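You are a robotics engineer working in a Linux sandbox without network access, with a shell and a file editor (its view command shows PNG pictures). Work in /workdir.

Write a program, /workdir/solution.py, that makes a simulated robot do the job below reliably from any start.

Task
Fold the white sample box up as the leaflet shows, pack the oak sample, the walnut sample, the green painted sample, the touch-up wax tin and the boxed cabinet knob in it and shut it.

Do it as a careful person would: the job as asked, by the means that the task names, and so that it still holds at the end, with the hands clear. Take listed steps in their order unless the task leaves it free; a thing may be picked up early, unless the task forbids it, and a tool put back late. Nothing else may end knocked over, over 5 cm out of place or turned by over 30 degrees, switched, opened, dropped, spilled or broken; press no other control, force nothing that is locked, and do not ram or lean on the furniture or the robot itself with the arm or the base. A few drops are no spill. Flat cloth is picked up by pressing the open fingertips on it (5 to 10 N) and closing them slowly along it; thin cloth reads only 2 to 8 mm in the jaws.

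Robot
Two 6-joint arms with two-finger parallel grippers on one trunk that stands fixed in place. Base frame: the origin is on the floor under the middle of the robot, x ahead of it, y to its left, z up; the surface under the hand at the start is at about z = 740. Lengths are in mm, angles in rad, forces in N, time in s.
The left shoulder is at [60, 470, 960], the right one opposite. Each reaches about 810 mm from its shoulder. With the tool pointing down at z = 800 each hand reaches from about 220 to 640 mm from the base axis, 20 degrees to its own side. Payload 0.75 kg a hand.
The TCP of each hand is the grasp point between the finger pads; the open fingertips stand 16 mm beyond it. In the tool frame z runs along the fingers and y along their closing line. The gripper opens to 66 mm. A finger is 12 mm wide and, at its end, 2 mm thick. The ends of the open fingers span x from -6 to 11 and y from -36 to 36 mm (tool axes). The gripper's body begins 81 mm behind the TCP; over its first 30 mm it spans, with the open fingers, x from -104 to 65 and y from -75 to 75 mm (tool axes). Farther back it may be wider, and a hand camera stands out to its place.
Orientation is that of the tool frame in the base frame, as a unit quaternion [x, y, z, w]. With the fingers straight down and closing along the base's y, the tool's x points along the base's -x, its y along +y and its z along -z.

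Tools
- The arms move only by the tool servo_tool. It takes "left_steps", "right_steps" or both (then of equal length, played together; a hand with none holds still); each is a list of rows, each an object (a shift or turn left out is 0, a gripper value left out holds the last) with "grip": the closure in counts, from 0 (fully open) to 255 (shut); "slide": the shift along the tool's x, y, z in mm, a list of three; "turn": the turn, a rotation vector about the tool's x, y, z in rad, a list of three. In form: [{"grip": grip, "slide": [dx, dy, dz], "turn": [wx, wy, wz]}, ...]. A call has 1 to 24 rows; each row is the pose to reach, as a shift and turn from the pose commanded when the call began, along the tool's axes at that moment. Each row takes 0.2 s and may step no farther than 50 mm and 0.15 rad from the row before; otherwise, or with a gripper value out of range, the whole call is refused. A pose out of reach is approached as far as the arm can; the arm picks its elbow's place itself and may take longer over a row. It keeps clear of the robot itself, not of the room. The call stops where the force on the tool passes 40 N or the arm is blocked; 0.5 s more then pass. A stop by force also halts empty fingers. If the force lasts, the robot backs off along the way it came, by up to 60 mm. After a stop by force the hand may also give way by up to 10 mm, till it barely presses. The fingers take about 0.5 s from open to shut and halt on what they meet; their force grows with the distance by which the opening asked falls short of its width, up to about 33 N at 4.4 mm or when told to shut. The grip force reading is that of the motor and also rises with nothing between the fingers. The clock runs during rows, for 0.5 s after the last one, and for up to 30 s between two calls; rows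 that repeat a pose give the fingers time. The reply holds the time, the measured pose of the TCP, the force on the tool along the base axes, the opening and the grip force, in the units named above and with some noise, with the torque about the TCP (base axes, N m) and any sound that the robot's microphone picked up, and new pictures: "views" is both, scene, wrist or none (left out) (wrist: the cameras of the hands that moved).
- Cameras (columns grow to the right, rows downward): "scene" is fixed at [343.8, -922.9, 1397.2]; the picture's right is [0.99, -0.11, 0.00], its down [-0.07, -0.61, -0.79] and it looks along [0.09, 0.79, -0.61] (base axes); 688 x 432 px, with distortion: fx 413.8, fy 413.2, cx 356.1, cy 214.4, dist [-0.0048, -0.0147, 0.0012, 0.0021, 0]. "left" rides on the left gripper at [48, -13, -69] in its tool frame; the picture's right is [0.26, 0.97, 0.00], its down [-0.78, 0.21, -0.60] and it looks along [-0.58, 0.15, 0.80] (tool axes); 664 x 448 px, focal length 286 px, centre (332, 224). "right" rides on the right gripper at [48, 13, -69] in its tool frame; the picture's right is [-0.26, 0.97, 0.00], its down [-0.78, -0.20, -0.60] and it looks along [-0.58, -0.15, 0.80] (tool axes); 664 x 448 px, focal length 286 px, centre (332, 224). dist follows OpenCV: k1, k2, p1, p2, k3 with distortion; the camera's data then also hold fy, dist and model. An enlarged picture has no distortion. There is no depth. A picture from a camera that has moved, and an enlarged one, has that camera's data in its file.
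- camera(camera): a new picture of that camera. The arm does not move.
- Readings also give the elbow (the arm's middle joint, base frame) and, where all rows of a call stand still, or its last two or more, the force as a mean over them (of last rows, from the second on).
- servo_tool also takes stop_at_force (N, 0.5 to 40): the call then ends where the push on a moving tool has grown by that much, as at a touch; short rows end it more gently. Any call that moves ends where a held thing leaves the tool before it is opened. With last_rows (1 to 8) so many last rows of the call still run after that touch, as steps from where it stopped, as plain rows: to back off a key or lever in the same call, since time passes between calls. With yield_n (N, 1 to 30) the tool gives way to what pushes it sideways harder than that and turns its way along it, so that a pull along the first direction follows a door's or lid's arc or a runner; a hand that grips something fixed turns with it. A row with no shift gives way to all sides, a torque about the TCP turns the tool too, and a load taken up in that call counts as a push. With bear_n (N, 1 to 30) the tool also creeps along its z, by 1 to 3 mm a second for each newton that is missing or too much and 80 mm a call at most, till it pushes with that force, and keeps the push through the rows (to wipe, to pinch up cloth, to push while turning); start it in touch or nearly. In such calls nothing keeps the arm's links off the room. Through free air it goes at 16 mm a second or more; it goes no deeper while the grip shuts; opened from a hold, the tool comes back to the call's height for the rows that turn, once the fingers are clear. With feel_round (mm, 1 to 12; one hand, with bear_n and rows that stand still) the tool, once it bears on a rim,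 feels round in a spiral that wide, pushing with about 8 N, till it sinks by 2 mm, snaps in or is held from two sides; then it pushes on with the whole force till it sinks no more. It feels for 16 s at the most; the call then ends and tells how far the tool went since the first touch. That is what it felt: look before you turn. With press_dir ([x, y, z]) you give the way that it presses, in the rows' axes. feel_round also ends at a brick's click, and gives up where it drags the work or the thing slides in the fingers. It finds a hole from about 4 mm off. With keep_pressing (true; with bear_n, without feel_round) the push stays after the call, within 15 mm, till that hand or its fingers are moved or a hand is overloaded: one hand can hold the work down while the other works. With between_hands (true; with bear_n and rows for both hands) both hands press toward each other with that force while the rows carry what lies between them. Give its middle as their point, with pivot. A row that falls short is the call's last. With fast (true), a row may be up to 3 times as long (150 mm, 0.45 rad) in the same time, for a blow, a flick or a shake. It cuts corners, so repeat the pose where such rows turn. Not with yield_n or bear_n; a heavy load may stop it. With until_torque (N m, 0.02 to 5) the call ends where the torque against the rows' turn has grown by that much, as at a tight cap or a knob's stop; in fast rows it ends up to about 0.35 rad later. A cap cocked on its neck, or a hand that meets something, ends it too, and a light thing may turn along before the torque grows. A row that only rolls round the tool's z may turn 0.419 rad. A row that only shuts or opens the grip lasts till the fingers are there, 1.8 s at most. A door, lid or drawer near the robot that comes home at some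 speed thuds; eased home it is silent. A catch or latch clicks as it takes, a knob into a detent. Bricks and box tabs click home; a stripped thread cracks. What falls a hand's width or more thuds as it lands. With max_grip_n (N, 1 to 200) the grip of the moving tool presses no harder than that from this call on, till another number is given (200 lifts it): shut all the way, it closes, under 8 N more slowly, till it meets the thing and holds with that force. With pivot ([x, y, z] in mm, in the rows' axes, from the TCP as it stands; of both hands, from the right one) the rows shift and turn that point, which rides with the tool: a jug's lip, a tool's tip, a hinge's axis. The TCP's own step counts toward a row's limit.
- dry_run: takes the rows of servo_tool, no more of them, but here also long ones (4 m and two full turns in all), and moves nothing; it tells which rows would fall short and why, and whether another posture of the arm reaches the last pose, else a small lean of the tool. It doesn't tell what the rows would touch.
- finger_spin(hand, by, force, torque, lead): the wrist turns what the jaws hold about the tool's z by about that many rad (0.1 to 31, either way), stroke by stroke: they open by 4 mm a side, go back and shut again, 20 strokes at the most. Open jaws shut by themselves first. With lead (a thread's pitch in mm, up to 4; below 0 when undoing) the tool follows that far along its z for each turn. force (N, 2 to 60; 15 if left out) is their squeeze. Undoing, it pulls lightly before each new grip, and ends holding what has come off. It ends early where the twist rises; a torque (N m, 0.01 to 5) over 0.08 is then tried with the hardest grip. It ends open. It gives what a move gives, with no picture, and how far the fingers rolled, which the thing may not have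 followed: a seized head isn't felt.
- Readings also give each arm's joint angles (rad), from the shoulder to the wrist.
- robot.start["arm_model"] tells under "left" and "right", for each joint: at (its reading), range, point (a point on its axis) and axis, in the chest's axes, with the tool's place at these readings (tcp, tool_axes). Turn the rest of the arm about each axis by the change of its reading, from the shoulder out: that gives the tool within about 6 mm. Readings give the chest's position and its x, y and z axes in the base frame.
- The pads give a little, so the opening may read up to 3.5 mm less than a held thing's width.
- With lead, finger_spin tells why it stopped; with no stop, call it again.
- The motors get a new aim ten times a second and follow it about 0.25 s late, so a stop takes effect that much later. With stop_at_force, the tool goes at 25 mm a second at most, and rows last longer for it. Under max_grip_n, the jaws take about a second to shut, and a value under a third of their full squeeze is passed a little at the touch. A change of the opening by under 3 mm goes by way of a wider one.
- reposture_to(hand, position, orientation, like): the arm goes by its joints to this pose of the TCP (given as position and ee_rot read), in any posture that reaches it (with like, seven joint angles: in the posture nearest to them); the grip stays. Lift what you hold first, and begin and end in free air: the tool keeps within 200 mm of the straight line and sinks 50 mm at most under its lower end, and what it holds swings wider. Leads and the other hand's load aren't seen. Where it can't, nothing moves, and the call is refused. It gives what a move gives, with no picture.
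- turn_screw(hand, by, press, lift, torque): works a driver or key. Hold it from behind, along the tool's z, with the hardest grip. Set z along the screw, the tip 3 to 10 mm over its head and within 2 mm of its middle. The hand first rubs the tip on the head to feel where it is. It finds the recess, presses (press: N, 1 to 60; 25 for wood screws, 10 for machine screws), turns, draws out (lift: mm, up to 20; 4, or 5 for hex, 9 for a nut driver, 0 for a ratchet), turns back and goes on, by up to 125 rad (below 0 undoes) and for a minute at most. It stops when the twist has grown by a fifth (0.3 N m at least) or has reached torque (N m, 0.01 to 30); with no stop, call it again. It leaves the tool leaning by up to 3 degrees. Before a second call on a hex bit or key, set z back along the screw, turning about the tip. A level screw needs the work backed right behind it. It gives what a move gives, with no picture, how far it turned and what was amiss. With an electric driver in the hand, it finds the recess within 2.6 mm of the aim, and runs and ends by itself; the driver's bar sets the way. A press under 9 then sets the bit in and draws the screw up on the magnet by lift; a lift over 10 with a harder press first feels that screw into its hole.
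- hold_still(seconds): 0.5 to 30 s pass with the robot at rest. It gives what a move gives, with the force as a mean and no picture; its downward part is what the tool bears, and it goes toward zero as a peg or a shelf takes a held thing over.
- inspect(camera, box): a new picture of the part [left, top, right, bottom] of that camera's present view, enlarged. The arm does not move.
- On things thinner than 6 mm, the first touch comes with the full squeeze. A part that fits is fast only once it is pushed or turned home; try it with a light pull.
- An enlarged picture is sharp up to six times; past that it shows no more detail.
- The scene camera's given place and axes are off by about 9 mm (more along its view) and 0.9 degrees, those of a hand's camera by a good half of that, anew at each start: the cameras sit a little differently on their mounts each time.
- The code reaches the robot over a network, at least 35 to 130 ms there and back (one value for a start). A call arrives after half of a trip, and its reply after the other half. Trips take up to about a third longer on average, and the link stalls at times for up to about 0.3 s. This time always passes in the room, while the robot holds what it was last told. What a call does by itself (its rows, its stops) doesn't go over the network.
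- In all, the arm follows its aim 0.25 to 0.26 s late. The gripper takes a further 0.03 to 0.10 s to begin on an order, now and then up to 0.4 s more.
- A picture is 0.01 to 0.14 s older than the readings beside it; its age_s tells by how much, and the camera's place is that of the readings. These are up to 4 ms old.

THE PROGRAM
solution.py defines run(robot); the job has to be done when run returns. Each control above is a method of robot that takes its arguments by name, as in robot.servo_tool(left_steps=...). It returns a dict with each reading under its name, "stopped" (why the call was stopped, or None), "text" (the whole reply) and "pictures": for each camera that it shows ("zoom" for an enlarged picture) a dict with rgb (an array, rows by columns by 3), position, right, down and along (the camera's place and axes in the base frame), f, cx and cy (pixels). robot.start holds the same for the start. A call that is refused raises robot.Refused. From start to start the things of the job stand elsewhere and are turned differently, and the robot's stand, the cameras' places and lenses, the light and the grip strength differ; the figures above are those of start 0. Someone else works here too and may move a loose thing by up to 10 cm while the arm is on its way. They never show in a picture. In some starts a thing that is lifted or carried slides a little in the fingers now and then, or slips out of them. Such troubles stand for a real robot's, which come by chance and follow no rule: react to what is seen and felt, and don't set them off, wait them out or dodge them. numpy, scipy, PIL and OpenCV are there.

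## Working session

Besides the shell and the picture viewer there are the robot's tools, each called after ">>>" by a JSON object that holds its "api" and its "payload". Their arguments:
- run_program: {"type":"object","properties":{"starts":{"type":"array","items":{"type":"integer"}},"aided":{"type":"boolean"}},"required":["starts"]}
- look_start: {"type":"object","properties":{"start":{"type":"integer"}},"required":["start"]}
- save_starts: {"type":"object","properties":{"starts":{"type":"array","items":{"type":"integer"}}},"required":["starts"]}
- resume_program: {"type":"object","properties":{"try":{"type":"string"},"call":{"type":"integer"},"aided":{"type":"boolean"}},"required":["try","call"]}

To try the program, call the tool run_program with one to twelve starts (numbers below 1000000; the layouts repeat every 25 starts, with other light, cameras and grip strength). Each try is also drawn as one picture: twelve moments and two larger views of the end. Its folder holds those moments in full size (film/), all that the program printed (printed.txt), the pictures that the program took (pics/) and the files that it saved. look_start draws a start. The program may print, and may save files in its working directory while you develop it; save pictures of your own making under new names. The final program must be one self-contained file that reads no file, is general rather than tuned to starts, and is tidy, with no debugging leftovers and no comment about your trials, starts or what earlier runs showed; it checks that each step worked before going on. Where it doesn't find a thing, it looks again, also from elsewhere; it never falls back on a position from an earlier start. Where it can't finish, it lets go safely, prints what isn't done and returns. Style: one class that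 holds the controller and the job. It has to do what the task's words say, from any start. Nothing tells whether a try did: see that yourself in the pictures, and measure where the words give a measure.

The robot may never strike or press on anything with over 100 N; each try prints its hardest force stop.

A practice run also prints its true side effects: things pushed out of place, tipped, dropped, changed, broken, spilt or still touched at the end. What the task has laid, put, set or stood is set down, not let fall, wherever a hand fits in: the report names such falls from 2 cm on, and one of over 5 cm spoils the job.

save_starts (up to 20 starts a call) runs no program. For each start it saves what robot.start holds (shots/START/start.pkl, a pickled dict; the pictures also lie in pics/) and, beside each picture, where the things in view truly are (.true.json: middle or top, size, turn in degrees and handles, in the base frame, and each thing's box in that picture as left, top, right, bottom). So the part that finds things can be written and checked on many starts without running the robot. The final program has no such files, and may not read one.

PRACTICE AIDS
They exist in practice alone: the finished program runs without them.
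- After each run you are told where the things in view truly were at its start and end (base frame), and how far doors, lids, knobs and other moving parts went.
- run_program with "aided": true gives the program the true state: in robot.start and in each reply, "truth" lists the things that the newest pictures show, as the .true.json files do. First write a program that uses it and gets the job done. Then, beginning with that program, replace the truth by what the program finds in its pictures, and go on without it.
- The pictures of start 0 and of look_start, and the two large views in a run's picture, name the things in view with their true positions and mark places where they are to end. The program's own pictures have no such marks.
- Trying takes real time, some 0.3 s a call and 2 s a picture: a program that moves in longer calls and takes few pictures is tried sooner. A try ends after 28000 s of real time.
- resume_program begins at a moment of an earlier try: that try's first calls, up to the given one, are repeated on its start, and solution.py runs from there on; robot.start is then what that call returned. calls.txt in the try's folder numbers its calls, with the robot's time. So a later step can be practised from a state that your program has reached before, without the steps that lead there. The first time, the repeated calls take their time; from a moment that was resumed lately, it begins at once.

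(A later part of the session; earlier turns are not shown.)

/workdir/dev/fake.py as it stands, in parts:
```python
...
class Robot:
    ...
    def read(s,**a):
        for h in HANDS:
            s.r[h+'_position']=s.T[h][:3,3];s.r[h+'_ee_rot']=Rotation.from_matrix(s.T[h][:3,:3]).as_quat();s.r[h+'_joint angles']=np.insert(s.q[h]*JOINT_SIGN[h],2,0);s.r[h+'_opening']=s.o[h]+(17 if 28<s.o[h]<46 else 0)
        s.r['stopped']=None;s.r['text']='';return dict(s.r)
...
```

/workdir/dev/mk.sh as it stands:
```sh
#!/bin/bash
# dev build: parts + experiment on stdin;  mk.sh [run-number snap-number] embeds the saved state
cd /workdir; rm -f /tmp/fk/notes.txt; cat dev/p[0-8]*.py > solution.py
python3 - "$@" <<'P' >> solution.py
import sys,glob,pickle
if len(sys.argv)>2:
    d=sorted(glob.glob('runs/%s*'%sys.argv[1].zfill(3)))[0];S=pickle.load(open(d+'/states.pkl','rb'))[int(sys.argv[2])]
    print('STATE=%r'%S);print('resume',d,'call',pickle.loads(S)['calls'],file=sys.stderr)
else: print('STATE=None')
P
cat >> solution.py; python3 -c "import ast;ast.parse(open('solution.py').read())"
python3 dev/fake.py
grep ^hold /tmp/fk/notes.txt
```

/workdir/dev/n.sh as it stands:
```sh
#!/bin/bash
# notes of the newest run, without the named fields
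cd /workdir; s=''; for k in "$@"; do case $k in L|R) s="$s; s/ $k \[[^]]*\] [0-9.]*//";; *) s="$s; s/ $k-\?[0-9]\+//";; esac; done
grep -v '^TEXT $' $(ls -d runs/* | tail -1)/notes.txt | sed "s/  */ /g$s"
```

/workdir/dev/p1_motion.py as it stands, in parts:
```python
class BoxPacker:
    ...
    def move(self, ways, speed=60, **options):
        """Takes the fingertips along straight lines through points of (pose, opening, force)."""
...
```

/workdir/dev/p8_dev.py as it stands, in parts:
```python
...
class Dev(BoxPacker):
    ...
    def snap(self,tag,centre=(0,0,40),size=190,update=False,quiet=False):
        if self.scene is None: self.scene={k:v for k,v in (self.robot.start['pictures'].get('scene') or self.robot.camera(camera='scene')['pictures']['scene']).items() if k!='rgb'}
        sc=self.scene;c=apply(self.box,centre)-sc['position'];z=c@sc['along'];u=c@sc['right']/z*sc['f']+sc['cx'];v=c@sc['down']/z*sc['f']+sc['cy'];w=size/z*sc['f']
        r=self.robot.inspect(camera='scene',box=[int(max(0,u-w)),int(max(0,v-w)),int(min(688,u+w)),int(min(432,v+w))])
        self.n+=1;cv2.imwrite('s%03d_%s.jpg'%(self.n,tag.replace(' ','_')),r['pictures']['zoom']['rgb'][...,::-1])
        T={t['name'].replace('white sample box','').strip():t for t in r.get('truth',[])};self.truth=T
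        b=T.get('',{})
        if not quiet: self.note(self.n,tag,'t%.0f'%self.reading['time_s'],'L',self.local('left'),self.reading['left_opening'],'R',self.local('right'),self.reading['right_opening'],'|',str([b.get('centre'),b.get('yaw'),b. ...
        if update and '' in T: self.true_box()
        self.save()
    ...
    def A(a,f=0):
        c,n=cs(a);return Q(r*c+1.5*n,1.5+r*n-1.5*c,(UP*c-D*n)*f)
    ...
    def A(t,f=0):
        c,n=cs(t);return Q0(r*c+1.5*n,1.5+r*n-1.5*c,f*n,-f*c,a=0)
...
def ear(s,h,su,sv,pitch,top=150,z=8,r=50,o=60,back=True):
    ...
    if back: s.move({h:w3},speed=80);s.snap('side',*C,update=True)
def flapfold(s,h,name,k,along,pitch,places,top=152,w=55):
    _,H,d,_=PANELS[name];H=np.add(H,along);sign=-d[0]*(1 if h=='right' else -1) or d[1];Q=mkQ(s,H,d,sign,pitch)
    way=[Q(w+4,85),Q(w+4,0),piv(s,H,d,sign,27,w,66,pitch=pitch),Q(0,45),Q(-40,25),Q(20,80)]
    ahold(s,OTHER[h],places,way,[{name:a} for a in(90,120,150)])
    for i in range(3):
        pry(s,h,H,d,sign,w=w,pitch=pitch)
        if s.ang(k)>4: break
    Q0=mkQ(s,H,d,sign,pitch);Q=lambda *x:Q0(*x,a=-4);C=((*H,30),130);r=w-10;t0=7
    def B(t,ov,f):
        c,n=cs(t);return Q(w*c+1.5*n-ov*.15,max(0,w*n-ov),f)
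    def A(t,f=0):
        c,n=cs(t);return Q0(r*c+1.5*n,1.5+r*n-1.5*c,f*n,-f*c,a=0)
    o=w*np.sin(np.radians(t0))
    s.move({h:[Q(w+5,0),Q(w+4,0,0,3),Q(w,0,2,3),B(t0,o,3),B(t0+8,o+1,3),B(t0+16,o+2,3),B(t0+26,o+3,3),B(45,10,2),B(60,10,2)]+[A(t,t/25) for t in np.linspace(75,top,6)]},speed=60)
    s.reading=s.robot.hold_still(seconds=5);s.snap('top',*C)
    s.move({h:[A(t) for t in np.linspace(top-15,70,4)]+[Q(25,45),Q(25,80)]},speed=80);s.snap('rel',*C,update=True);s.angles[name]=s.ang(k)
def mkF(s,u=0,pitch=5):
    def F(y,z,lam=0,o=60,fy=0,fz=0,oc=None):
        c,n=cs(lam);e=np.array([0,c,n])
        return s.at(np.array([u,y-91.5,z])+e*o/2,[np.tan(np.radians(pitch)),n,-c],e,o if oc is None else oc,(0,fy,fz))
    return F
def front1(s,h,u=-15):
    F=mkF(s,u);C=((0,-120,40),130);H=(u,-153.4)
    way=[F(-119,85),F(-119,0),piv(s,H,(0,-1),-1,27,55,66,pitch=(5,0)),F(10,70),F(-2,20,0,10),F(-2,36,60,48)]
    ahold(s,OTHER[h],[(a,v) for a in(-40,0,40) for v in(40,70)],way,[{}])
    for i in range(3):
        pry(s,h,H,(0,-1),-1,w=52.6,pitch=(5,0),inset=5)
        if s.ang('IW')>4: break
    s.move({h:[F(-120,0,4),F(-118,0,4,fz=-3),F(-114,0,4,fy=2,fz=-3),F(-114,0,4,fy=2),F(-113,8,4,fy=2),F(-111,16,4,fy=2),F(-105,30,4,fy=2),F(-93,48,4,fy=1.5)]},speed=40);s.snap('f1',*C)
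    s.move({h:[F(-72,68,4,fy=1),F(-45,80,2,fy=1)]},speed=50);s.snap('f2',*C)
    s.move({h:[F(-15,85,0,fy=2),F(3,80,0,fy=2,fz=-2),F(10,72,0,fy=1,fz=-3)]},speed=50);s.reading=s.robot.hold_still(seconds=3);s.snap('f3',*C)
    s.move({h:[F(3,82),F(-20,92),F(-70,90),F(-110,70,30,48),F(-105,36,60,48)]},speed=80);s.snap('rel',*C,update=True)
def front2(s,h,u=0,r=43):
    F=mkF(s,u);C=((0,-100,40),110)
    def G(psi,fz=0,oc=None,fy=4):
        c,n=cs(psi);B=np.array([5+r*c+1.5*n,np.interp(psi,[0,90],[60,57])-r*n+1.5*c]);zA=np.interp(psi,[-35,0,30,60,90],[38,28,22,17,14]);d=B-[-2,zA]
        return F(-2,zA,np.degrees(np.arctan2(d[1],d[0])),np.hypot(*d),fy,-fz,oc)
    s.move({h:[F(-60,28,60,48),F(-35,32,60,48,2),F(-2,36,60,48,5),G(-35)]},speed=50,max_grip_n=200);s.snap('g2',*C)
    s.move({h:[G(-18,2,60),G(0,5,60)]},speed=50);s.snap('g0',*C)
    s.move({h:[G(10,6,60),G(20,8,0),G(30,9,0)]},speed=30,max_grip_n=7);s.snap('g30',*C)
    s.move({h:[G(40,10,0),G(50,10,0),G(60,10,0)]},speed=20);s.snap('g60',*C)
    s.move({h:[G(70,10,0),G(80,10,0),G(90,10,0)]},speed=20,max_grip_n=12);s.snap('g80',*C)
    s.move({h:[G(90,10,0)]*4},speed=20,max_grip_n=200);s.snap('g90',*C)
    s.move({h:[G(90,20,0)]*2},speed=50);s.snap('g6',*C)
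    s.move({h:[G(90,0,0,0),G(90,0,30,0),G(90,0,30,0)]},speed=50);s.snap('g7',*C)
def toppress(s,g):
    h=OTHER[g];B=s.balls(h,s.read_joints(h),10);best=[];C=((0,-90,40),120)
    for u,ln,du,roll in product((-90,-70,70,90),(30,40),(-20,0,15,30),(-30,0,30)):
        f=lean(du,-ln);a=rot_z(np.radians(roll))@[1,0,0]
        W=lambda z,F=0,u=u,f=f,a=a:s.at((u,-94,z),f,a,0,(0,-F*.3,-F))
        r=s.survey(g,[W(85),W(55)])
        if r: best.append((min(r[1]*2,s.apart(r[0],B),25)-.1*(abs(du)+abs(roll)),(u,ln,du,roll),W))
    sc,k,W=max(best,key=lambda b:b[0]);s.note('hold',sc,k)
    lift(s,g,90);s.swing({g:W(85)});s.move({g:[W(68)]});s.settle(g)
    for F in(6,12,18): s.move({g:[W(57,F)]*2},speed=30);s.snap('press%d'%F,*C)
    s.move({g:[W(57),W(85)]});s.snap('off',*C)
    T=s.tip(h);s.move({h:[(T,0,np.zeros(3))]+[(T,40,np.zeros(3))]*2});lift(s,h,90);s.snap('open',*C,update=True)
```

```bash
cd /workdir; cat runs/044_start13/notes.txt; tail -5 runs/044_start13/calls.txt | cut -c1-300; cat dev/fake.py; ls runs/044_start13 runs/044_start13/film
```

```text
hold -2.139626972364013 (-90, 30, 30, 0)
TEXT 
TEXT left hand out of reach, approached as far as the arm can: row 4 (row 4: the arm would meet the other arm; short by 7.0 mm and 0.035 rad)
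115 219.2 s inspect
116 221.1 s servo_tool
117 221.2 s inspect
118 222.8 s servo_tool
119 224.3 s servo_tool
# kinematic stand-in: checks reach, slab clearance and hand-hand distance
import sys,pickle,runpy,os,numpy as np,traceback
from scipy.spatial.transform import Rotation
from scipy.spatial.distance import cdist
os.makedirs('/tmp/fk',exist_ok=True);os.chdir('/tmp/fk')
G=runpy.run_path('/workdir/solution.py');globals().update({k:G[k] for k in 'HANDS chain postures pose turn JOINT_SIGN apply'.split()})
def hull(o):
    P=[]
    for z,(x0,x1),t in((16,(-3,8),2),(-10,(-10,15),12),(-45,(-22,28),24)):
        P+=[(x,s*(o/2+k),z) for x in(x0,x1) for s in(1,-1) for k in(0,t)]
    P+=[(x,y,z) for x in(-30,0,30) for y in(-75,-40,0,40,75) for z in(-81,-110)]
    P+=[(x,y,z) for x in(-104,-70,65) for y in(-22,22) for z in(-75,-110)]
    P+=[(x,y,z) for x in(-35,35) for y in(-35,35) for z in(-140,-170,-200,-225)]
    return np.array(P,float)
W={}
class Robot:
    class Refused(Exception): pass
    def __init__(s,n):
        s.start=pickle.load(open('/workdir/shots/%d/start.pkl'%n,'rb'));s.r=dict(s.start);s.n=0;s.q={};s.o={}
        for h in HANDS: s.q[h]=np.delete(s.r[h+'_joint angles'],2)*JOINT_SIGN[h];s.o[h]=66
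        s.T={h:chain(h,s.q[h])[0] for h in HANDS}
        if G.get('STATE'):
            d=pickle.loads(G['STATE']);s.T=dict(d['sent']);s.q=dict(d['aim']);s.o=dict(d['opening'])
    def servo_tool(s,**a):
        s.n+=1;near=1e9;slab=1e9;low=1e9
        for i in range(len(a.get('left_steps') or a['right_steps'])):
            if i==0: T0=dict(s.T)
            P={}
            for h in HANDS:
                if h+'_steps' in a:
                    r=a[h+'_steps'][i];s.T[h]=T0[h]@pose(turn(r['turn']),r['slide']);s.o[h]=66*(1-r['grip']/255)
                    Q=postures(h,s.T[h])
                    if Q: s.q[h]=min(Q,key=lambda q:abs(q-s.q[h]).sum())
                    else: print('call',s.n,h,'command out of reach')
                P[h]=apply(s.T[h],hull(s.o[h]));slab=min(slab,np.maximum(P[h][:,0]-185,P[h][:,2]-833).min());low=min(low,P[h][16:,2].min()-740)
            near=min(near,cdist(*P.values()).min())
        k=s.__dict__.get('k',0)
        if near<22 or slab<4 or low<-3: W[k]=np.minimum(W.get(k,1e9),[near,slab,low])
        return s.read()
    def read(s,**a):
        for h in HANDS:
            s.r[h+'_position']=s.T[h][:3,3];s.r[h+'_ee_rot']=Rotation.from_matrix(s.T[h][:3,:3]).as_quat();s.r[h+'_joint angles']=np.insert(s.q[h]*JOINT_SIGN[h],2,0);s.r[h+'_opening']=s.o[h]+(17 if 28<s.o[h]<46 else 0)
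        s.r['stopped']=None;s.r['text']='';return dict(s.r)
    hold_still=camera=read
    def inspect(s,**a): s.k=s.__dict__.get('k',0)+1;return {'pictures':{'zoom':{'rgb':np.zeros((9,9,3),'u1')}}}
try: G['run'](Robot(int(os.environ.get('S',13))));print('fake ok')
except Exception: print(''.join(traceback.format_exc().splitlines(True)[-9:]))

print('snap:hands/slab/low',' '.join('%d:%d/%d/%d'%(k,*v) for k,v in W.items()))
runs/044_start13:
calls.txt
film
film.png
notes.txt
pics
printed.txt
solution.py

runs/044_start13/film:
00_208s.png
01_208s.png
02_208s.png
03_221s.png
04_221s.png
05_221s.png
06_221s.png
07_221s.png
08_221s.png
09_224s.png
10_224s.png
11_224s.png
```

View /workdir/runs/044_start13/film.png

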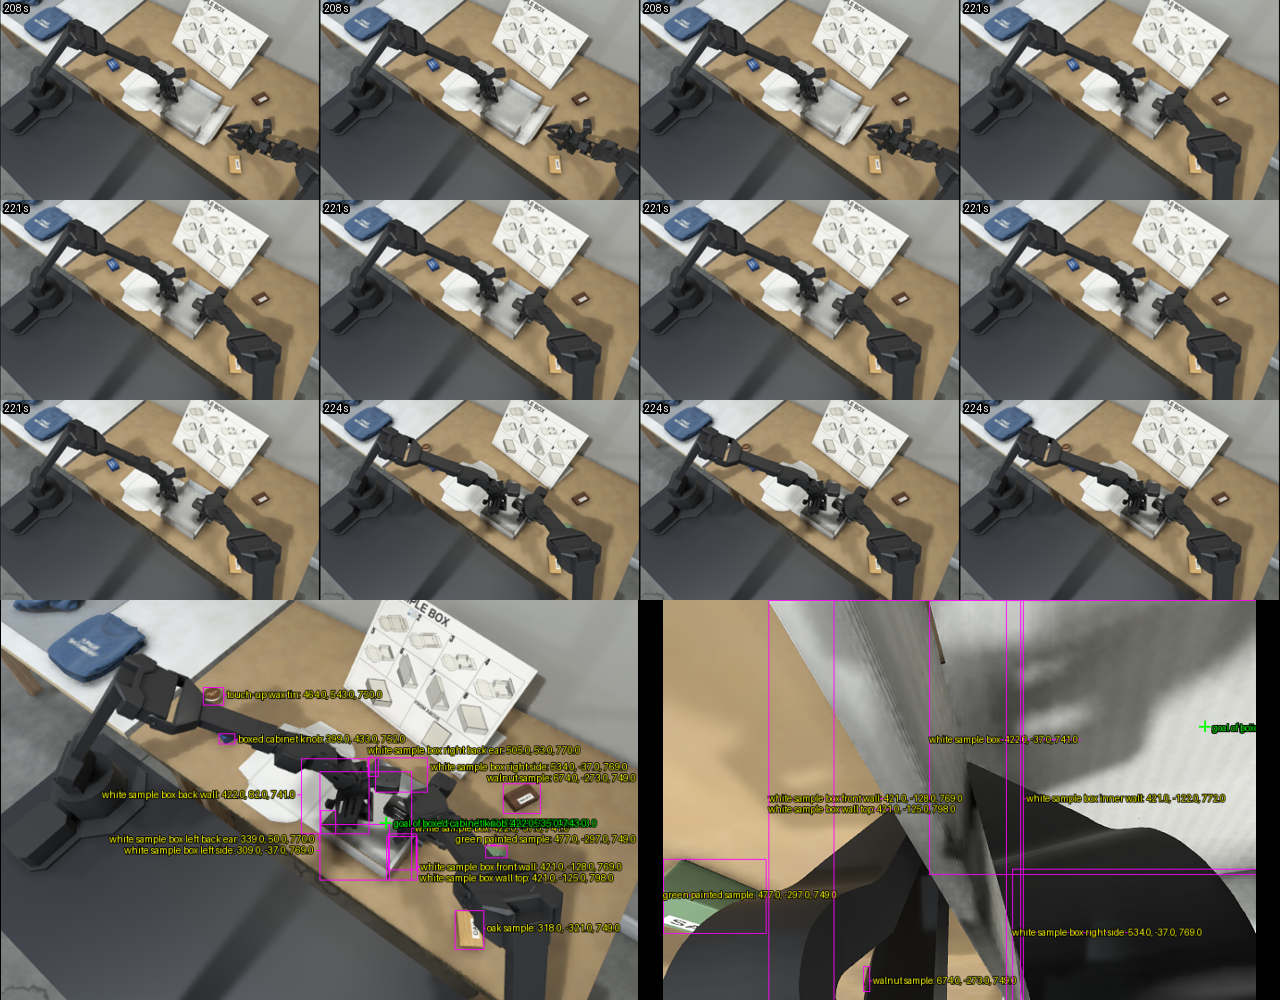

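```bash
cd /workdir; for r in 041 043; do grep -v '^TEXT $' runs/$r*/notes.txt | sed 's/  */ /g; s/ L \[[^]]*\] [0-9.]*//; s/ [LR]BE[0-9]*//g'; done
```

```text
hold left margin 43 score 25 (0, 70) [ 0.1 -0.8 -1. ] [0.6 0.8 0. ]
22 grip t188 R [ -15.5 -180. 1.5] 53.1 | [[421, -38, 741], 0, 0] LS85 LFE91 RFE83
23 piv t192 R [ -15.3 -176. 16.1] 52.0 | [[421, -38, 741], 0, 0] LS85 LFE91 RFE83 WT6 IW24
24 rel t195 R [ -15.4 -184.7 7.3] 65.5 | [[421, -38, 741], 0, 0] LS85 LFE91 RFE83 IW6
25 f1 t198 R [ -16. -160.1 48.1] 60.4 | [[421, -38, 741], 0, 0] LS85 LFE91 RFE83 FW13 WT10 IW19
26 f2 t200 R [ -13.6 -111.4 83.2] 60.4 | [[421, -38, 741], 0, 0] LS85 LFE91 RFE83 FW30 WT33 IW26
27 f3 t205 R [-13.7 -52.2 72.2] 60.1 | [[422, -38, 741], 0, 0] LS85 LFE91 RFE83 FW49 WT77 IW24
28 rel t208 R [ -14.7 -184.2 57.2] 47.9 | [[422, -38, 741], 0, 0] LS85 RS81 LFE91 FW24 WT41 IW11
29 g1 t211 R [ 0.7 -113.6 55. ] 47.9 | [[422, -38, 741], 0, 0] LS85 LFE91 RFE83 FW49 WT66 IW17
30 g2 t212 R [ -1.2 -79.5 60. ] 48.1 | [[422, -38, 741], 0, 0] LS84 LFE106 RFE97 FW91 WT41 IW11
31 g3 t214 R [ 1.4 -73.5 50.4] 42.1 | [[422, -38, 741], 0, 0] LS84 LFE104 RFE97 FW91 WT42 IW49
32 g4 t216 R [ 2.7 -77. 45.4] 29.4 | [[422, -38, 741], 0, 0] LS84 LFE95 RFE92 FW90 WT31 IW90
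33 g5 t217 R [ 2.8 -79. 43.2] 24.4 | [[422, -38, 741], 0, 0] LS84 LFE92 RFE92 FW90 WT33 IW101
34 g6 t218 R [ 2.9 -81.4 40.3] 20.1 | [[422, -38, 741], 0, 0] LS85 LFE91 RFE91 FW90 WT40 IW107
35 g7 t220 R [ 2.3 -80.5 36.5] 30.8 | [[422, -38, 741], 0, 0] LS86 LFE89 RFE89 FW87 WT52 IW89
29 g2 t212 R [ -3.5 -70.6 60.7] 64.0 | [[422, -38, 743], 0, 1] LS85 RS80 LFE93 RFE97 FW90 WT48 IW12 BW1
30 g0 t213 R [ -1.7 -66.8 47. ] 60.1 | [[422, -38, 741], 0, 0] LS84 RS81 LFE105 RFE97 FW91 WT46 IW41
31 g30 t215 R [ -4.4 -68.3 29. ] 51.1 | [[422, -38, 741], 0, 0] LS85 RS84 LFE92 RFE92 FW89 WT52 IW68
32 g60 t217 R [ -5. -71.5 20. ] 42.3 | [[422, -38, 741], 0, 0] LS85 RS85 LFE92 RFE92 FW90 WT54 IW84
33 g80 t219 R [ -5. -81.4 12. ] 22.9 | [[422, -38, 741], 0, 0] LS87 RS87 LFE89 RFE89 FW89 WT60 IW102
34 g90 t221 R [ -5. -87.7 10. ] 8.2 | [[422, -38, 741], 0, 0] LS88 RS88 LFE89 RFE89 FW90 WT67 IW112
35 g6 t222 R [ -5. -87.7 10. ] 8.2 | [[422, -38, 741], 0, 0] LS88 RS88 LFE89 RFE89 FW90 WT67 IW112
36 g7 t224 R [ -5.7 -87. 9.7] 30.4 | [[422, -38, 741], 0, 0] LS88 RS88 LFE89 RFE89 FW89 WT65 IW101
```

```bash
cd /workdir; dev/mk.sh 43 34 <<'E'
def run(robot):
    s=Dev(robot);h='right';F=mkF(s,0);C=((0,-100,40),110)
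    for lam in(-5,-10,-15,-20,-25):
        s.move({h:[F(-1,12-lam*.1,lam,10,2,-10,0)]*2},speed=30);s.snap('roll%d'%lam,*C)
    s.move({h:[F(-1,14,-10,10,0,0,40)]*3},speed=60);s.snap('open',*C)
E
```

```text
fake ok
snap:hands/slab/low 3:16/125/4 4:16/125/4 5:18/125/4resume runs/043_start13 call 117
```

>>> {"api": "resume_program", "payload": {"try": "043_start13", "call": 117, "aided": true}}

```text
start 13: the program ran to its end; ended at 230 s after 12 calls; force stops 0; side effects: sample box is still touched; sample box inner is still touched; picture: runs/045_start13/film.png
truly, at the start (base frame, mm): white sample box middle [402.0, -26.0, 741.0], turned 0.0 degrees; oak sample middle [318.0, -321.0, 749.0], turned 34.0 degrees; white sample box inside top [402.0, -24.0, 743.0], turned 0.0 degrees; walnut sample middle [674.0, -273.0, 749.0], turned -25.0 degrees; green painted sample middle [477.0, -297.0, 749.0], turned 20.0 degrees; touch-up wax tin middle [464.0, 543.0, 750.0], turned -27.0 degrees; boxed cabinet knob middle [399.0, 433.0, 752.0], turned 70.0 degrees; white sample box left front ear middle [263.0, -143.0, 741.0], turned to -0.0 degrees (shut 90.0, open 0.0); white sample box front wall middle [402.0, -145.0, 741.0], turned to -0.0 degrees (shut 90.0, open 0.0); white sample box wall top middle [402.0, -176.0, 741.0], turned to -0.0 degrees (shut 90.0, open 0.0); white sample box lid middle [402.0, 208.0, 741.0], turned to 0.0 degrees (shut 90.0, open 0.0); white sample box inner wall middle [402.0, -206.0, 741.0], turned to -0.0 degrees (shut 90.0, open 0.0); white sample box left lid wing middle [274.0, 211.0, 741.0], turned to 0.0 degrees (shut 90.0, open 0.0); white sample box left side middle [263.0, -26.0, 741.0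], turned to 0.0 degrees (shut 90.0, open 0.0); white sample box back wall middle [402.0, 94.0, 741.0], turned to -0.0 degrees (shut 90.0, open 0.0); white sample box lid flap middle [402.0, 317.0, 741.0], turned to 0.0 degrees (shut 90.0, open 0.0)
truly, at the end (base frame, mm): white sample box middle [428.0, -35.0, 741.0], turned 1.0 degrees; oak sample middle [318.0, -321.0, 749.0], turned 34.0 degrees; white sample box inside top [428.0, -33.0, 743.0], turned 1.0 degrees; walnut sample middle [674.0, -273.0, 749.0], turned -25.0 degrees; green painted sample middle [477.0, -297.0, 749.0], turned 20.0 degrees; boxed cabinet knob middle [399.0, 433.0, 752.0], turned 70.0 degrees; white sample box front wall middle [430.0, -127.0, 769.0], turned to 88.7 degrees (shut 90.0, open 0.0); white sample box inner wall middle [430.0, -113.0, 774.0], turned to 99.2 degrees (shut 90.0, open 0.0); white sample box wall top middle [430.0, -124.0, 798.0], turned to 63.3 degrees (shut 90.0, open 0.0); white sample box back wall middle [426.0, 85.0, 742.0], turned to 0.2 degrees (shut 90.0, open 0.0); white sample box left front ear middle [347.0, -125.0, 770.0], turned to 89.5 degrees (shut 90.0, open 0.0); white sample box left back ear middle [343.0, 50.0, 770.0], turned to 93.3 degrees (shut 90.0, open 0.0); white sample box right back ear middle [509.0, 57.0, 770.0], turned to 86.3 degrees (shut 90.0, open 0.0); white sample box left side middle [316.0, -37.0, 769.0], turned to 88.3 degrees (shut 90.0, open 0.0); white sample box right side middle [540.0, -32.0, 769.0], turned to 88.2 degrees (shut 90.0, open 0.0); white sample box lid middle [423.0, 199.0, 742.0], turned to -0.2 degrees (shut 90.0, open 0.0)
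truly, parts that move: white sample box left front ear turns from 90 (shut) to 0 (open) degrees: -0 at the start, -0 to 90.1 on the way, 89.5 at the end; white sample box front wall turns from 90 (shut) to 0 (open) degrees: -0 at the start, -0 to 90.5 on the way, 88.7 at the end; white sample box wall top turns from 90 (shut) to 0 (open) degrees: -0 at the start, -0 to 72.6 on the way, 63.3 at the end; white sample box lid turns from 90 (shut) to 0 (open) degrees: 0 at the start, -0.2 to 0 on the way, -0.2 at the end; white sample box inner wall turns from 90 (shut) to 0 (open) degrees: -0 at the start, -0 to 112.9 on the way, 99.2 at the end; white sample box left lid wing turns from 90 (shut) to 0 (open) degrees: 0 at the start, 0 to 0 on the way, 0 at the end; white sample box left side turns from 90 (shut) to 0 (open) degrees: 0 at the start, 0 to 88.5 on the way, 88.3 at the end; white sample box back wall turns from 90 (shut) to 0 (open) degrees: -0 at the start, -0 to 1.9 on the way, 0.2 at the end
```

```bash
cd /workdir; dev/n.sh L LBE RBE
```

```text
35 roll-5 t222 R [ -5. -88.2 9.6] 8.7 | [[422, -38, 741], 0, 0] LS88 RS88 LFE89 FW90 WT69 IW110
36 roll-10 t224 R [ -2.4 -88. 10.4] 10.7 | [[423, -37, 742], 0, 0] LS88 RS88 LFE90 FW90 WT70 IW109
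37 roll-15 t225 R [ -0.2 -89.5 10.5] 15.1 | [[425, -37, 742], 1, 1] LS88 RS88 LFE90 FW90 WT72 IW107
38 roll-20 t227 R [ 1.5 -91. 9.5] 19.6 | [[426, -36, 742], 1, 1] LS88 RS88 LFE90 FW90 WT72 IW107
39 roll-25 t228 R [ 3.2 -91.5 13.3] 22.1 | [[427, -35, 744], 1, 2] LS88 RS88 LFE90 FW90 WT72 IW107 BW1
40 open t230 R [ -1.9 -84.3 12.5] 40.4 | [[428, -35, 741], 1, 0] LS88 RS88 LFE89 FW88 WT63 IW99
```

```bash
cd /workdir; python3 - <<'E'
import re
p='dev/p8_dev.py';t=open(p).read()
a=t.index("    s.move({h:[F(-15,85,0,fy=2)");b=t.index("def front2")
t=t[:a]+"""    s.move({h:[F(-15,85,0,fy=2),F(3,80,0,fy=2,fz=-2),F(8,70,0,fy=1,fz=-3)]},speed=50);s.snap('f3',*C)
    s.move({h:[F(0,58,0,fz=-4),F(-8,48,0,fz=-5)]},speed=40);s.snap('f4',*C)
    s.move({h:[F(-10,36,0,fz=-6)]},speed=40);s.snap('f5',*C)
    s.move({h:[F(-10,22,0,fz=-7)]},speed=40);s.reading=s.robot.hold_still(seconds=4);s.snap('f6',*C)
    s.move({h:[F(-10,45),F(-12,70),F(-20,92),F(-70,90),F(-110,70,30,48),F(-105,36,60,48)]},speed=80);s.snap('rel',*C,update=True)
"""+t[b:]
t=t[:t.index("def toppress")]
t=t.replace("'%s%d'%(s,T[k]['now'])","'%s%.0f'%(s,T[k]['now'])")
open(p,'w').write(t)
E
dev/mk.sh 40 21 <<'E'
def run(robot):
    s=Dev(robot);front1(s,'right')
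E
```

```text
fake ok
snap:hands/slab/low 
hold left margin 43 score 25 (0, 70) [ 0.1 -0.8 -1. ] [0.6 0.8 0. ]resume runs/040_start13 call 82
```

>>> {"api": "resume_program", "payload": {"try": "040_start13", "call": 82, "aided": true}}

```text
start 13: the program ran to its end; ended at 213 s after 29 calls; force stops 0; side effects: sample box is still touched; picture: runs/046_start13/film.png
truly, at the start (base frame, mm): white sample box middle [402.0, -26.0, 741.0], turned 0.0 degrees; oak sample middle [318.0, -321.0, 749.0], turned 34.0 degrees; white sample box inside top [402.0, -24.0, 743.0], turned 0.0 degrees; walnut sample middle [674.0, -273.0, 749.0], turned -25.0 degrees; green painted sample middle [477.0, -297.0, 749.0], turned 20.0 degrees; touch-up wax tin middle [464.0, 543.0, 750.0], turned -27.0 degrees; boxed cabinet knob middle [399.0, 433.0, 752.0], turned 70.0 degrees; white sample box left front ear middle [263.0, -143.0, 741.0], turned to -0.0 degrees (shut 90.0, open 0.0); white sample box front wall middle [402.0, -145.0, 741.0], turned to -0.0 degrees (shut 90.0, open 0.0); white sample box wall top middle [402.0, -176.0, 741.0], turned to -0.0 degrees (shut 90.0, open 0.0); white sample box lid middle [402.0, 208.0, 741.0], turned to 0.0 degrees (shut 90.0, open 0.0); white sample box inner wall middle [402.0, -206.0, 741.0], turned to -0.0 degrees (shut 90.0, open 0.0); white sample box left lid wing middle [274.0, 211.0, 741.0], turned to 0.0 degrees (shut 90.0, open 0.0); white sample box left side middle [263.0, -26.0, 741.0], turned to 0.0 degrees (shut 90.0, open 0.0); white sample box back wall middle [402.0, 94.0, 741.0], turned to -0.0 degrees (shut 90.0, open 0.0); white sample box lid flap middle [402.0, 317.0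, 741.0], turned to 0.0 degrees (shut 90.0, open 0.0)
truly, at the end (base frame, mm): white sample box middle [422.0, -38.0, 741.0], turned 0.0 degrees; oak sample middle [318.0, -321.0, 749.0], turned 34.0 degrees; white sample box inside top [422.0, -37.0, 743.0], turned 0.0 degrees; walnut sample middle [674.0, -273.0, 749.0], turned -25.0 degrees; green painted sample middle [477.0, -297.0, 749.0], turned 20.0 degrees; boxed cabinet knob middle [399.0, 433.0, 752.0], turned 70.0 degrees; white sample box back wall middle [422.0, 81.0, 741.0], turned to 0.1 degrees (shut 90.0, open 0.0); white sample box inner wall middle [421.0, -171.0, 790.0], turned to 10.3 degrees (shut 90.0, open 0.0); white sample box wall top middle [421.0, -182.0, 762.0], turned to 83.2 degrees (shut 90.0, open 0.0); white sample box left back ear middle [337.0, 49.0, 772.0], turned to 93.4 degrees (shut 90.0, open 0.0); white sample box right back ear middle [509.0, 51.0, 773.0], turned to 86.4 degrees (shut 90.0, open 0.0); white sample box front wall middle [421.0, -156.0, 750.0], turned to 17.5 degrees (shut 90.0, open 0.0); white sample box left front ear middle [336.0, -124.0, 772.0], turned to 93.1 degrees (shut 90.0, open 0.0); white sample box left side middle [308.0, -38.0, 769.0], turned to 84.7 degrees (shut 90.0, open 0.0); white sample box right side middle [538.0, -39.0, 769.0], turned to 80.8 degrees (shut 90.0, open 0.0); white sample box right front ear middle [508.0, -128.0, 773.0], turned to 88.4 degrees (shut 90.0, open 0.0)
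truly, parts that move: white sample box left front ear turns from 90 (shut) to 0 (open) degrees: -0 at the start, -0 to 96.7 on the way, 93.1 at the end; white sample box front wall turns from 90 (shut) to 0 (open) degrees: -0 at the start, -0.2 to 45.4 on the way, 17.5 at the end; white sample box wall top turns from 90 (shut) to 0 (open) degrees: -0 at the start, -0.2 to 144 on the way, 83.2 at the end; white sample box lid turns from 90 (shut) to 0 (open) degrees: 0 at the start, -0.1 to 0 on the way, -0 at the end; white sample box inner wall turns from 90 (shut) to 0 (open) degrees: -0 at the start, -0 to 24.4 on the way, 10.3 at the end; white sample box left lid wing turns from 90 (shut) to 0 (open) degrees: 0 at the start, 0 to 0 on the way, 0 at the end; white sample box left side turns from 90 (shut) to 0 (open) degrees: 0 at the start, 0 to 85.1 on the way, 84.7 at the end; white sample box back wall turns from 90 (shut) to 0 (open) degrees: -0 at the start, -0 to 0.1 on the way, 0.1 at the end
```

```bash
cd /workdir; dev/n.sh L LBE RBE
```

```text
hold left margin 43 score 25 (0, 70) [ 0.1 -0.8 -1. ] [0.6 0.8 0. ]
22 grip t188 R [ -16. -179.6 1.4] 54.4 | [[421, -38, 741], 0, 0] LS85 LFE92 RFE83
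23 piv t192 R [ -16.1 -175.3 16.1] 53.4 | [[421, -38, 741], 0, 0] LS85 LFE92 RFE83 WT9 IW23
24 rel t194 R [ -14.7 -184.8 7. ] 66.0 | [[421, -38, 741], 0, 0] LS85 LFE92 RFE83 IW6
25 f1 t197 R [ -16. -160.3 47.8] 60.8 | [[421, -38, 741], 0, 0] LS85 LFE92 RFE83 FW13 WT11 IW19
26 f2 t199 R [ -14.5 -110.3 82.5] 60.6 | [[421, -38, 741], 0, 0] LS85 LFE92 RFE83 FW28 WT41 IW24
27 f3 t201 R [-15.1 -54.1 70.5] 60.3 | [[421, -38, 741], 0, 0] LS85 LFE92 RFE83 FW45 WT82 IW23
28 f4 t202 R [-14.5 -70.2 48.4] 60.0 | [[421, -38, 741], 0, 0] LS85 LFE93 RFE88 FW15 WT110 IW22
29 f5 t203 R [-15.7 -72. 34.3] 59.8 | [[421, -38, 741], 0, 0] LS85 LFE93 RFE91 FW10 WT125 IW21
30 f6 t209 R [-16.7 -73.4 18.2] 59.8 | [[422, -38, 741], 0, 0] LS85 LFE97 RFE96 FW3 WT144 IW20
31 rel t213 R [ -16. -184.5 56.8] 48.1 | [[422, -38, 741], 0, 0] LS85 RS81 LFE93 FW18 WT83 IW10
```

```bash
cd /workdir; python3 - <<'E'
p='dev/p8_dev.py';t=open(p).read()
t=t.replace("[F(-60,28,60,48),F(-35,32,60,48,2),F(-2,36,60,48,5),G(-35)]","[F(-66,15,60,52),F(-47,18,60,52,2),F(-30,28,60,52,3),F(-2,30,60,52,5),G(-18)]")
t=t.replace("s.move({h:[G(-18,2,60),G(0,5,60)]}","s.move({h:[G(0,5,60)]}")
t=t.replace("    s.move({h:[G(90,20,0)]*2},speed=50);s.snap('g6',*C)\n","")
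open(p,'w').write(t)
E
dev/mk.sh 46 31 <<'E'
def run(robot):
    s=Dev(robot);front2(s,'right')
E
```

```text
fake ok
snap:hands/slab/low resume runs/046_start13 call 111
```

>>> {"api": "resume_program", "payload": {"try": "046_start13", "call": 111, "aided": true}}

```text
start 13: the program crashed; ended at 222 s after 7 calls; force stops 1, the hardest at 40 N; side effects: sample box is still touched; sample box front is still touched; sample box inner is still touched; picture: runs/047_start13/film.png
truly, at the start (base frame, mm): white sample box middle [402.0, -26.0, 741.0], turned 0.0 degrees; oak sample middle [318.0, -321.0, 749.0], turned 34.0 degrees; white sample box inside top [402.0, -24.0, 743.0], turned 0.0 degrees; walnut sample middle [674.0, -273.0, 749.0], turned -25.0 degrees; green painted sample middle [477.0, -297.0, 749.0], turned 20.0 degrees; touch-up wax tin middle [464.0, 543.0, 750.0], turned -27.0 degrees; boxed cabinet knob middle [399.0, 433.0, 752.0], turned 70.0 degrees; white sample box left front ear middle [263.0, -143.0, 741.0], turned to -0.0 degrees (shut 90.0, open 0.0); white sample box front wall middle [402.0, -145.0, 741.0], turned to -0.0 degrees (shut 90.0, open 0.0); white sample box wall top middle [402.0, -176.0, 741.0], turned to -0.0 degrees (shut 90.0, open 0.0); white sample box lid middle [402.0, 208.0, 741.0], turned to 0.0 degrees (shut 90.0, open 0.0); white sample box inner wall middle [402.0, -206.0, 741.0], turned to -0.0 degrees (shut 90.0, open 0.0); white sample box left lid wing middle [274.0, 211.0, 741.0], turned to 0.0 degrees (shut 90.0, open 0.0); white sample box left side middle [263.0, -26.0, 741.0], turned to 0.0 degrees (shut 90.0, open 0.0); white sample box back wall middle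 [402.0, 94.0, 741.0], turned to -0.0 degrees (shut 90.0, open 0.0); white sample box lid flap middle [402.0, 317.0, 741.0], turned to 0.0 degrees (shut 90.0, open 0.0)
truly, at the end (base frame, mm): white sample box middle [422.0, -38.0, 741.0], turned 0.0 degrees; oak sample middle [318.0, -321.0, 749.0], turned 34.0 degrees; white sample box inside top [422.0, -36.0, 743.0], turned 0.0 degrees; walnut sample middle [674.0, -273.0, 749.0], turned -25.0 degrees; green painted sample middle [477.0, -297.0, 749.0], turned 20.0 degrees; boxed cabinet knob middle [399.0, 433.0, 752.0], turned 70.0 degrees; white sample box inner wall middle [422.0, -95.0, 794.0], turned to 15.3 degrees (shut 90.0, open 0.0); white sample box wall top middle [421.0, -125.0, 797.0], turned to 81.3 degrees (shut 90.0, open 0.0); white sample box front wall middle [421.0, -129.0, 769.0], turned to 90.9 degrees (shut 90.0, open 0.0); white sample box back wall middle [423.0, 81.0, 742.0], turned to 0.1 degrees (shut 90.0, open 0.0); white sample box left back ear middle [340.0, 49.0, 769.0], turned to 93.4 degrees (shut 90.0, open 0.0); white sample box right back ear middle [504.0, 51.0, 768.0], turned to 86.3 degrees (shut 90.0, open 0.0); white sample box left front ear middle [338.0, -118.0, 769.0], turned to 104.5 degrees (shut 90.0, open 0.0); white sample box right front ear middle [507.0, -112.0, 768.0], turned to 120.7 degrees (shut 90.0, open 0.0); white sample box left side middle [310.0, -37.0, 769.0], turned to 89.6 degrees (shut 90.0, open 0.0); white sample box right side middle [533.0, -39.0, 769.0], turned to 91.4 degrees (shut 90.0, open 0.0)
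truly, parts that move: white sample box left front ear turns from 90 (shut) to 0 (open) degrees: -0 at the start, -0 to 109.8 on the way, 104.5 at the end; white sample box front wall turns from 90 (shut) to 0 (open) degrees: -0 at the start, -0.2 to 91.1 on the way, 90.9 at the end; white sample box wall top turns from 90 (shut) to 0 (open) degrees: -0 at the start, -0.2 to 144 on the way, 81.3 at the end; white sample box lid turns from 90 (shut) to 0 (open) degrees: 0 at the start, -0.1 to 0 on the way, -0 at the end; white sample box inner wall turns from 90 (shut) to 0 (open) degrees: -0 at the start, -0 to 24.4 on the way, 15.3 at the end; white sample box left lid wing turns from 90 (shut) to 0 (open) degrees: 0 at the start, 0 to 0 on the way, 0 at the end; white sample box left side turns from 90 (shut) to 0 (open) degrees: 0 at the start, 0 to 90 on the way, 89.6 at the end; white sample box back wall turns from 90 (shut) to 0 (open) degrees: -0 at the start, -0 to 2.9 on the way, 0.1 at the end
Traceback (most recent call last):
  File "solution.py", line 601, in run
    s=Dev(robot);front2(s,'right')
                 ~~~~~~^^^^^^^^^^^
  File "solution.py", line 595, in front2
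    s.move({h:[G(40,10,0),G(50,10,0),G(60,10,0)]},speed=20);s.snap('g60',*C)
    ~~~~~~^^^^^^^^^^^^^^^^^^^^^^^^^^^^^^^^^^^^^^^^^^^^^^^^^
  File "solution.py", line 294, in move
    return self.play(tracks, **options)
           ~~~~~~~~~^^^^^^^^^^^^^^^^^^^
  File "solution.py", line 440, in play
    if s.fails>0: raise Unfinished('stops')
                  ^^^^^^^^^^^^^^^^^^^^^^^^^
<run_path>.Unfinished: stops
```

```bash
cd /workdir; dev/n.sh L LBE RBE
```

```text
32 g2 t217 R [ -2. -69.9 51.6] 64.0 | [[422, -38, 746], 0, 3] LS85 LFE98 RFE109 FW82 WT81 IW10 BW3
33 g0 t218 R [ -3.7 -67.1 42.2] 62.2 | [[422, -38, 741], 0, 0] LS88 LFE106 RFE117 FW88 WT82 IW12
34 g30 t220 R [ -2.7 -65.2 42. ] 55.9 | [[422, -38, 741], 0, 0] LS90 LFE110 RFE121 FW91 WT79 IW18
TEXT stops so far: 1, the hardest at 40 N stopped in row 5 (right hand): the force on the tool passed its limit at 40 N (the readings are from after the stop); the commanded pose is now the measured one
```

```bash
cd /workdir; dev/mk.sh 46 30 <<'E'
def run(robot):
    s=Dev(robot);h='right';F=mkF(s,-15);C=((0,-120,40),130)
    s.move({h:[F(-10,45),F(-40,58),F(-75,58),F(-125,52,fy=-2)]},speed=80);s.snap('b1',*C)
    s.move({h:[F(-145,38,fy=-3)]},speed=60);s.reading=s.robot.hold_still(seconds=3);s.snap('b2',*C)
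    s.move({h:[F(-125,55),F(-110,90),F(-140,90),F(-115,70,30,48),F(-105,36,60,48)]},speed=80);s.snap('rel',*C,update=True)
    front2(s,'right')
E
```

```text
fake ok
snap:hands/slab/low resume runs/046_start13 call 109
```

>>> {"api": "resume_program", "payload": {"try": "046_start13", "call": 109, "aided": true}}

```text
start 13: the program ran to its end; ended at 233 s after 21 calls; force stops 0; side effects: sample box is still touched; picture: runs/048_start13/film.png
truly, at the start (base frame, mm): white sample box middle [402.0, -26.0, 741.0], turned 0.0 degrees; oak sample middle [318.0, -321.0, 749.0], turned 34.0 degrees; white sample box inside top [402.0, -24.0, 743.0], turned 0.0 degrees; walnut sample middle [674.0, -273.0, 749.0], turned -25.0 degrees; green painted sample middle [477.0, -297.0, 749.0], turned 20.0 degrees; touch-up wax tin middle [464.0, 543.0, 750.0], turned -27.0 degrees; boxed cabinet knob middle [399.0, 433.0, 752.0], turned 70.0 degrees; white sample box left front ear middle [263.0, -143.0, 741.0], turned to -0.0 degrees (shut 90.0, open 0.0); white sample box front wall middle [402.0, -145.0, 741.0], turned to -0.0 degrees (shut 90.0, open 0.0); white sample box wall top middle [402.0, -176.0, 741.0], turned to -0.0 degrees (shut 90.0, open 0.0); white sample box lid middle [402.0, 208.0, 741.0], turned to 0.0 degrees (shut 90.0, open 0.0); white sample box inner wall middle [402.0, -206.0, 741.0], turned to -0.0 degrees (shut 90.0, open 0.0); white sample box left lid wing middle [274.0, 211.0, 741.0], turned to 0.0 degrees (shut 90.0, open 0.0); white sample box left side middle [263.0, -26.0, 741.0], turned to 0.0 degrees (shut 90.0, open 0.0); white sample box back wall middle [402.0, 94.0, 741.0], turned to -0.0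 degrees (shut 90.0, open 0.0); white sample box lid flap middle [402.0, 317.0, 741.0], turned to 0.0 degrees (shut 90.0, open 0.0)
truly, at the end (base frame, mm): white sample box middle [426.0, -36.0, 741.0], turned 0.0 degrees; oak sample middle [318.0, -321.0, 749.0], turned 34.0 degrees; white sample box inside top [426.0, -34.0, 743.0], turned 0.0 degrees; walnut sample middle [674.0, -273.0, 749.0], turned -25.0 degrees; green painted sample middle [477.0, -297.0, 749.0], turned 20.0 degrees; boxed cabinet knob middle [399.0, 433.0, 752.0], turned 70.0 degrees; white sample box front wall middle [427.0, -155.0, 745.0], turned to 7.4 degrees (shut 90.0, open 0.0); white sample box back wall middle [425.0, 83.0, 742.0], turned to 0.2 degrees (shut 90.0, open 0.0); white sample box wall top middle [427.0, -183.0, 752.0], turned to 77.7 degrees (shut 90.0, open 0.0); white sample box inner wall middle [427.0, -180.0, 782.0], turned to 10.4 degrees (shut 90.0, open 0.0); white sample box left front ear middle [340.0, -123.0, 773.0], turned to 93.0 degrees (shut 90.0, open 0.0); white sample box left back ear middle [339.0, 50.0, 773.0], turned to 93.3 degrees (shut 90.0, open 0.0); white sample box right back ear middle [513.0, 55.0, 774.0], turned to 86.3 degrees (shut 90.0, open 0.0); white sample box right front ear middle [514.0, -124.0, 774.0], turned to 88.4 degrees (shut 90.0, open 0.0); white sample box left side middle [311.0, -37.0, 769.0], turned to 82.3 degrees (shut 90.0, open 0.0); white sample box right side middle [542.0, -35.0, 769.0], turned to 79.4 degrees (shut 90.0, open 0.0)
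truly, parts that move: white sample box left front ear turns from 90 (shut) to 0 (open) degrees: -0 at the start, -0 to 96.7 on the way, 93 at the end; white sample box front wall turns from 90 (shut) to 0 (open) degrees: -0 at the start, -0.2 to 45.4 on the way, 7.4 at the end; white sample box wall top turns from 90 (shut) to 0 (open) degrees: -0 at the start, -0.2 to 144 on the way, 77.7 at the end; white sample box lid turns from 90 (shut) to 0 (open) degrees: 0 at the start, -0.1 to 0 on the way, -0 at the end; white sample box inner wall turns from 90 (shut) to 0 (open) degrees: -0 at the start, -0 to 24.4 on the way, 10.4 at the end; white sample box left lid wing turns from 90 (shut) to 0 (open) degrees: 0 at the start, 0 to 0 on the way, 0 at the end; white sample box left side turns from 90 (shut) to 0 (open) degrees: 0 at the start, 0 to 85.1 on the way, 82.3 at the end; white sample box back wall turns from 90 (shut) to 0 (open) degrees: -0 at the start, -0 to 0.3 on the way, 0.2 at the end
```

```bash
cd /workdir; dev/n.sh L LBE RBE
```

```text
31 b1 t212 R [ -14.5 -190.7 51.4] 60.1 | [[422, -38, 741], 0, 0] LS85 RS81 LFE93 FW10 WT52 IW6
32 b2 t216 R [ -13.6 -214.7 37.3] 60.1 | [[422, -39, 741], 0, 0] LS85 RS81 LFE93 WT37 IW5
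33 rel t220 R [ -15.2 -184.4 56.7] 48.1 | [[422, -39, 741], 0, 0] LS85 RS81 LFE93 FW8 WT60 IW7
34 g2 t223 R [-11.5 -55.4 58.2] 62.8 | [[426, -36, 741], 0, 0] LS82 LFE93 RFE93 FW13 WT130 IW14
35 g0 t224 R [-11.4 -54.5 46.6] 59.5 | [[426, -36, 741], 0, 0] LS82 LFE93 RFE90 FW6 WT134 IW16
36 g30 t226 R [-12.8 -59. 27.9] 35.7 | [[426, -36, 741], 0, 0] LS82 LFE93 RFE89 FW4 WT134 IW15
37 g60 t228 R [-14.7 -70.2 11. ] 0.0 | [[426, -36, 741], 0, 0] LS82 LFE93 RFE88 FW8 WT78 IW10
38 g80 t230 R [-15.4 -80.1 4.5] 0.0 | [[426, -36, 741], 0, 0] LS82 LFE93 RFE88 FW8 WT78 IW10
39 g90 t232 R [-14.7 -79.7 4.8] 0.0 | [[426, -36, 741], 0, 0] LS82 LFE93 RFE88 FW8 WT78 IW10
40 g7 t233 R [ -8.9 -88.6 5. ] 29.8 | [[426, -36, 741], 0, 0] LS82 LFE93 RFE88 FW7 WT78 IW10
```

```bash
cd /workdir; python3 - <<'E'
p='dev/p8_dev.py';t=open(p).read()
t=t.replace("[A(t,t/25) for t in np.linspace(75,top,6)]","[A(t,np.interp(t,[75,120,150],[3,5,10])) for t in np.linspace(75,top,6)]").replace("top=152,w=55","top=158,w=55")
a=t.index("    s.move({h:[F(0,58,0,fz=-4)");b=t.index("def front2")
t=t[:a]+"""    s.move({h:[F(0,58,0,fz=-4),F(-8,45,0,fz=-5)]},speed=40);s.reading=s.robot.hold_still(seconds=2);s.snap('f4',*C)
    s.move({h:[F(-12,70),F(-20,92),F(-70,90),F(-110,70,30,48),F(-105,36,55,48)]},speed=80);s.snap('rel',*C,update=True)
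"""+t[b:]
t=t.replace("[F(-66,15,60,52),F(-47,18,60,52,2),F(-30,28,60,52,3)","[F(-66,9,52,52),F(-42,10,52,52,1),F(-28,24,56,52,3)")
open(p,'w').write(t)
E
dev/mk.sh 29 1 <<'E'
def run(robot):
    s=Dev(robot)
    P=[(u,v) for u in(-30,0,30) for v in(50,75)]; flapfold(s,'right',('side',1),'RS',(0,-75),(0,27),P); flapfold(s,'right',('side',-1),'LS',(0,-70),(0,10),P); ear(s,'left',-1,1,15,back=False); ear(s,'left',1,1,26,back=False); ear(s,'right',1,-1,20); ear(s,'right',-1,-1,15); front1(s,'right'); front2(s,'right')
E
```

```text
fake ok
snap:hands/slab/low 8:6/9/22 10:7/77/122 13:19/84/30
hold left margin -7 score 41 (-30, 50) [ 0.2 -0.3 -1. ] [0.8 0.6 0. ]
hold left margin 11 score 40 (30, 75) [ 0.1 -0.4 -1. ] [1.  0.2 0. ]
hold right margin 25 score 38 (40, -75) [ 0.2  0.5 -1. ] [-1.   0.3  0. ]
hold right margin 0 score 40 (-40, -75) [ 0.3  0.1 -1. ] [-0.3  0.9  0. ]
hold left margin 23 score 40 (-40, 50) [ 0.2 -0.3 -1. ] [ 1.  -0.2  0. ]
hold left margin 21 score 38 (40, 75) [ 0.1 -0.4 -1. ] [1.  0.2 0. ]
hold left margin 43 score 31 (40, 70) [ 0.2 -0.8 -1. ] [1.  0.2 0. ]resume runs/029_start13 call 4
```

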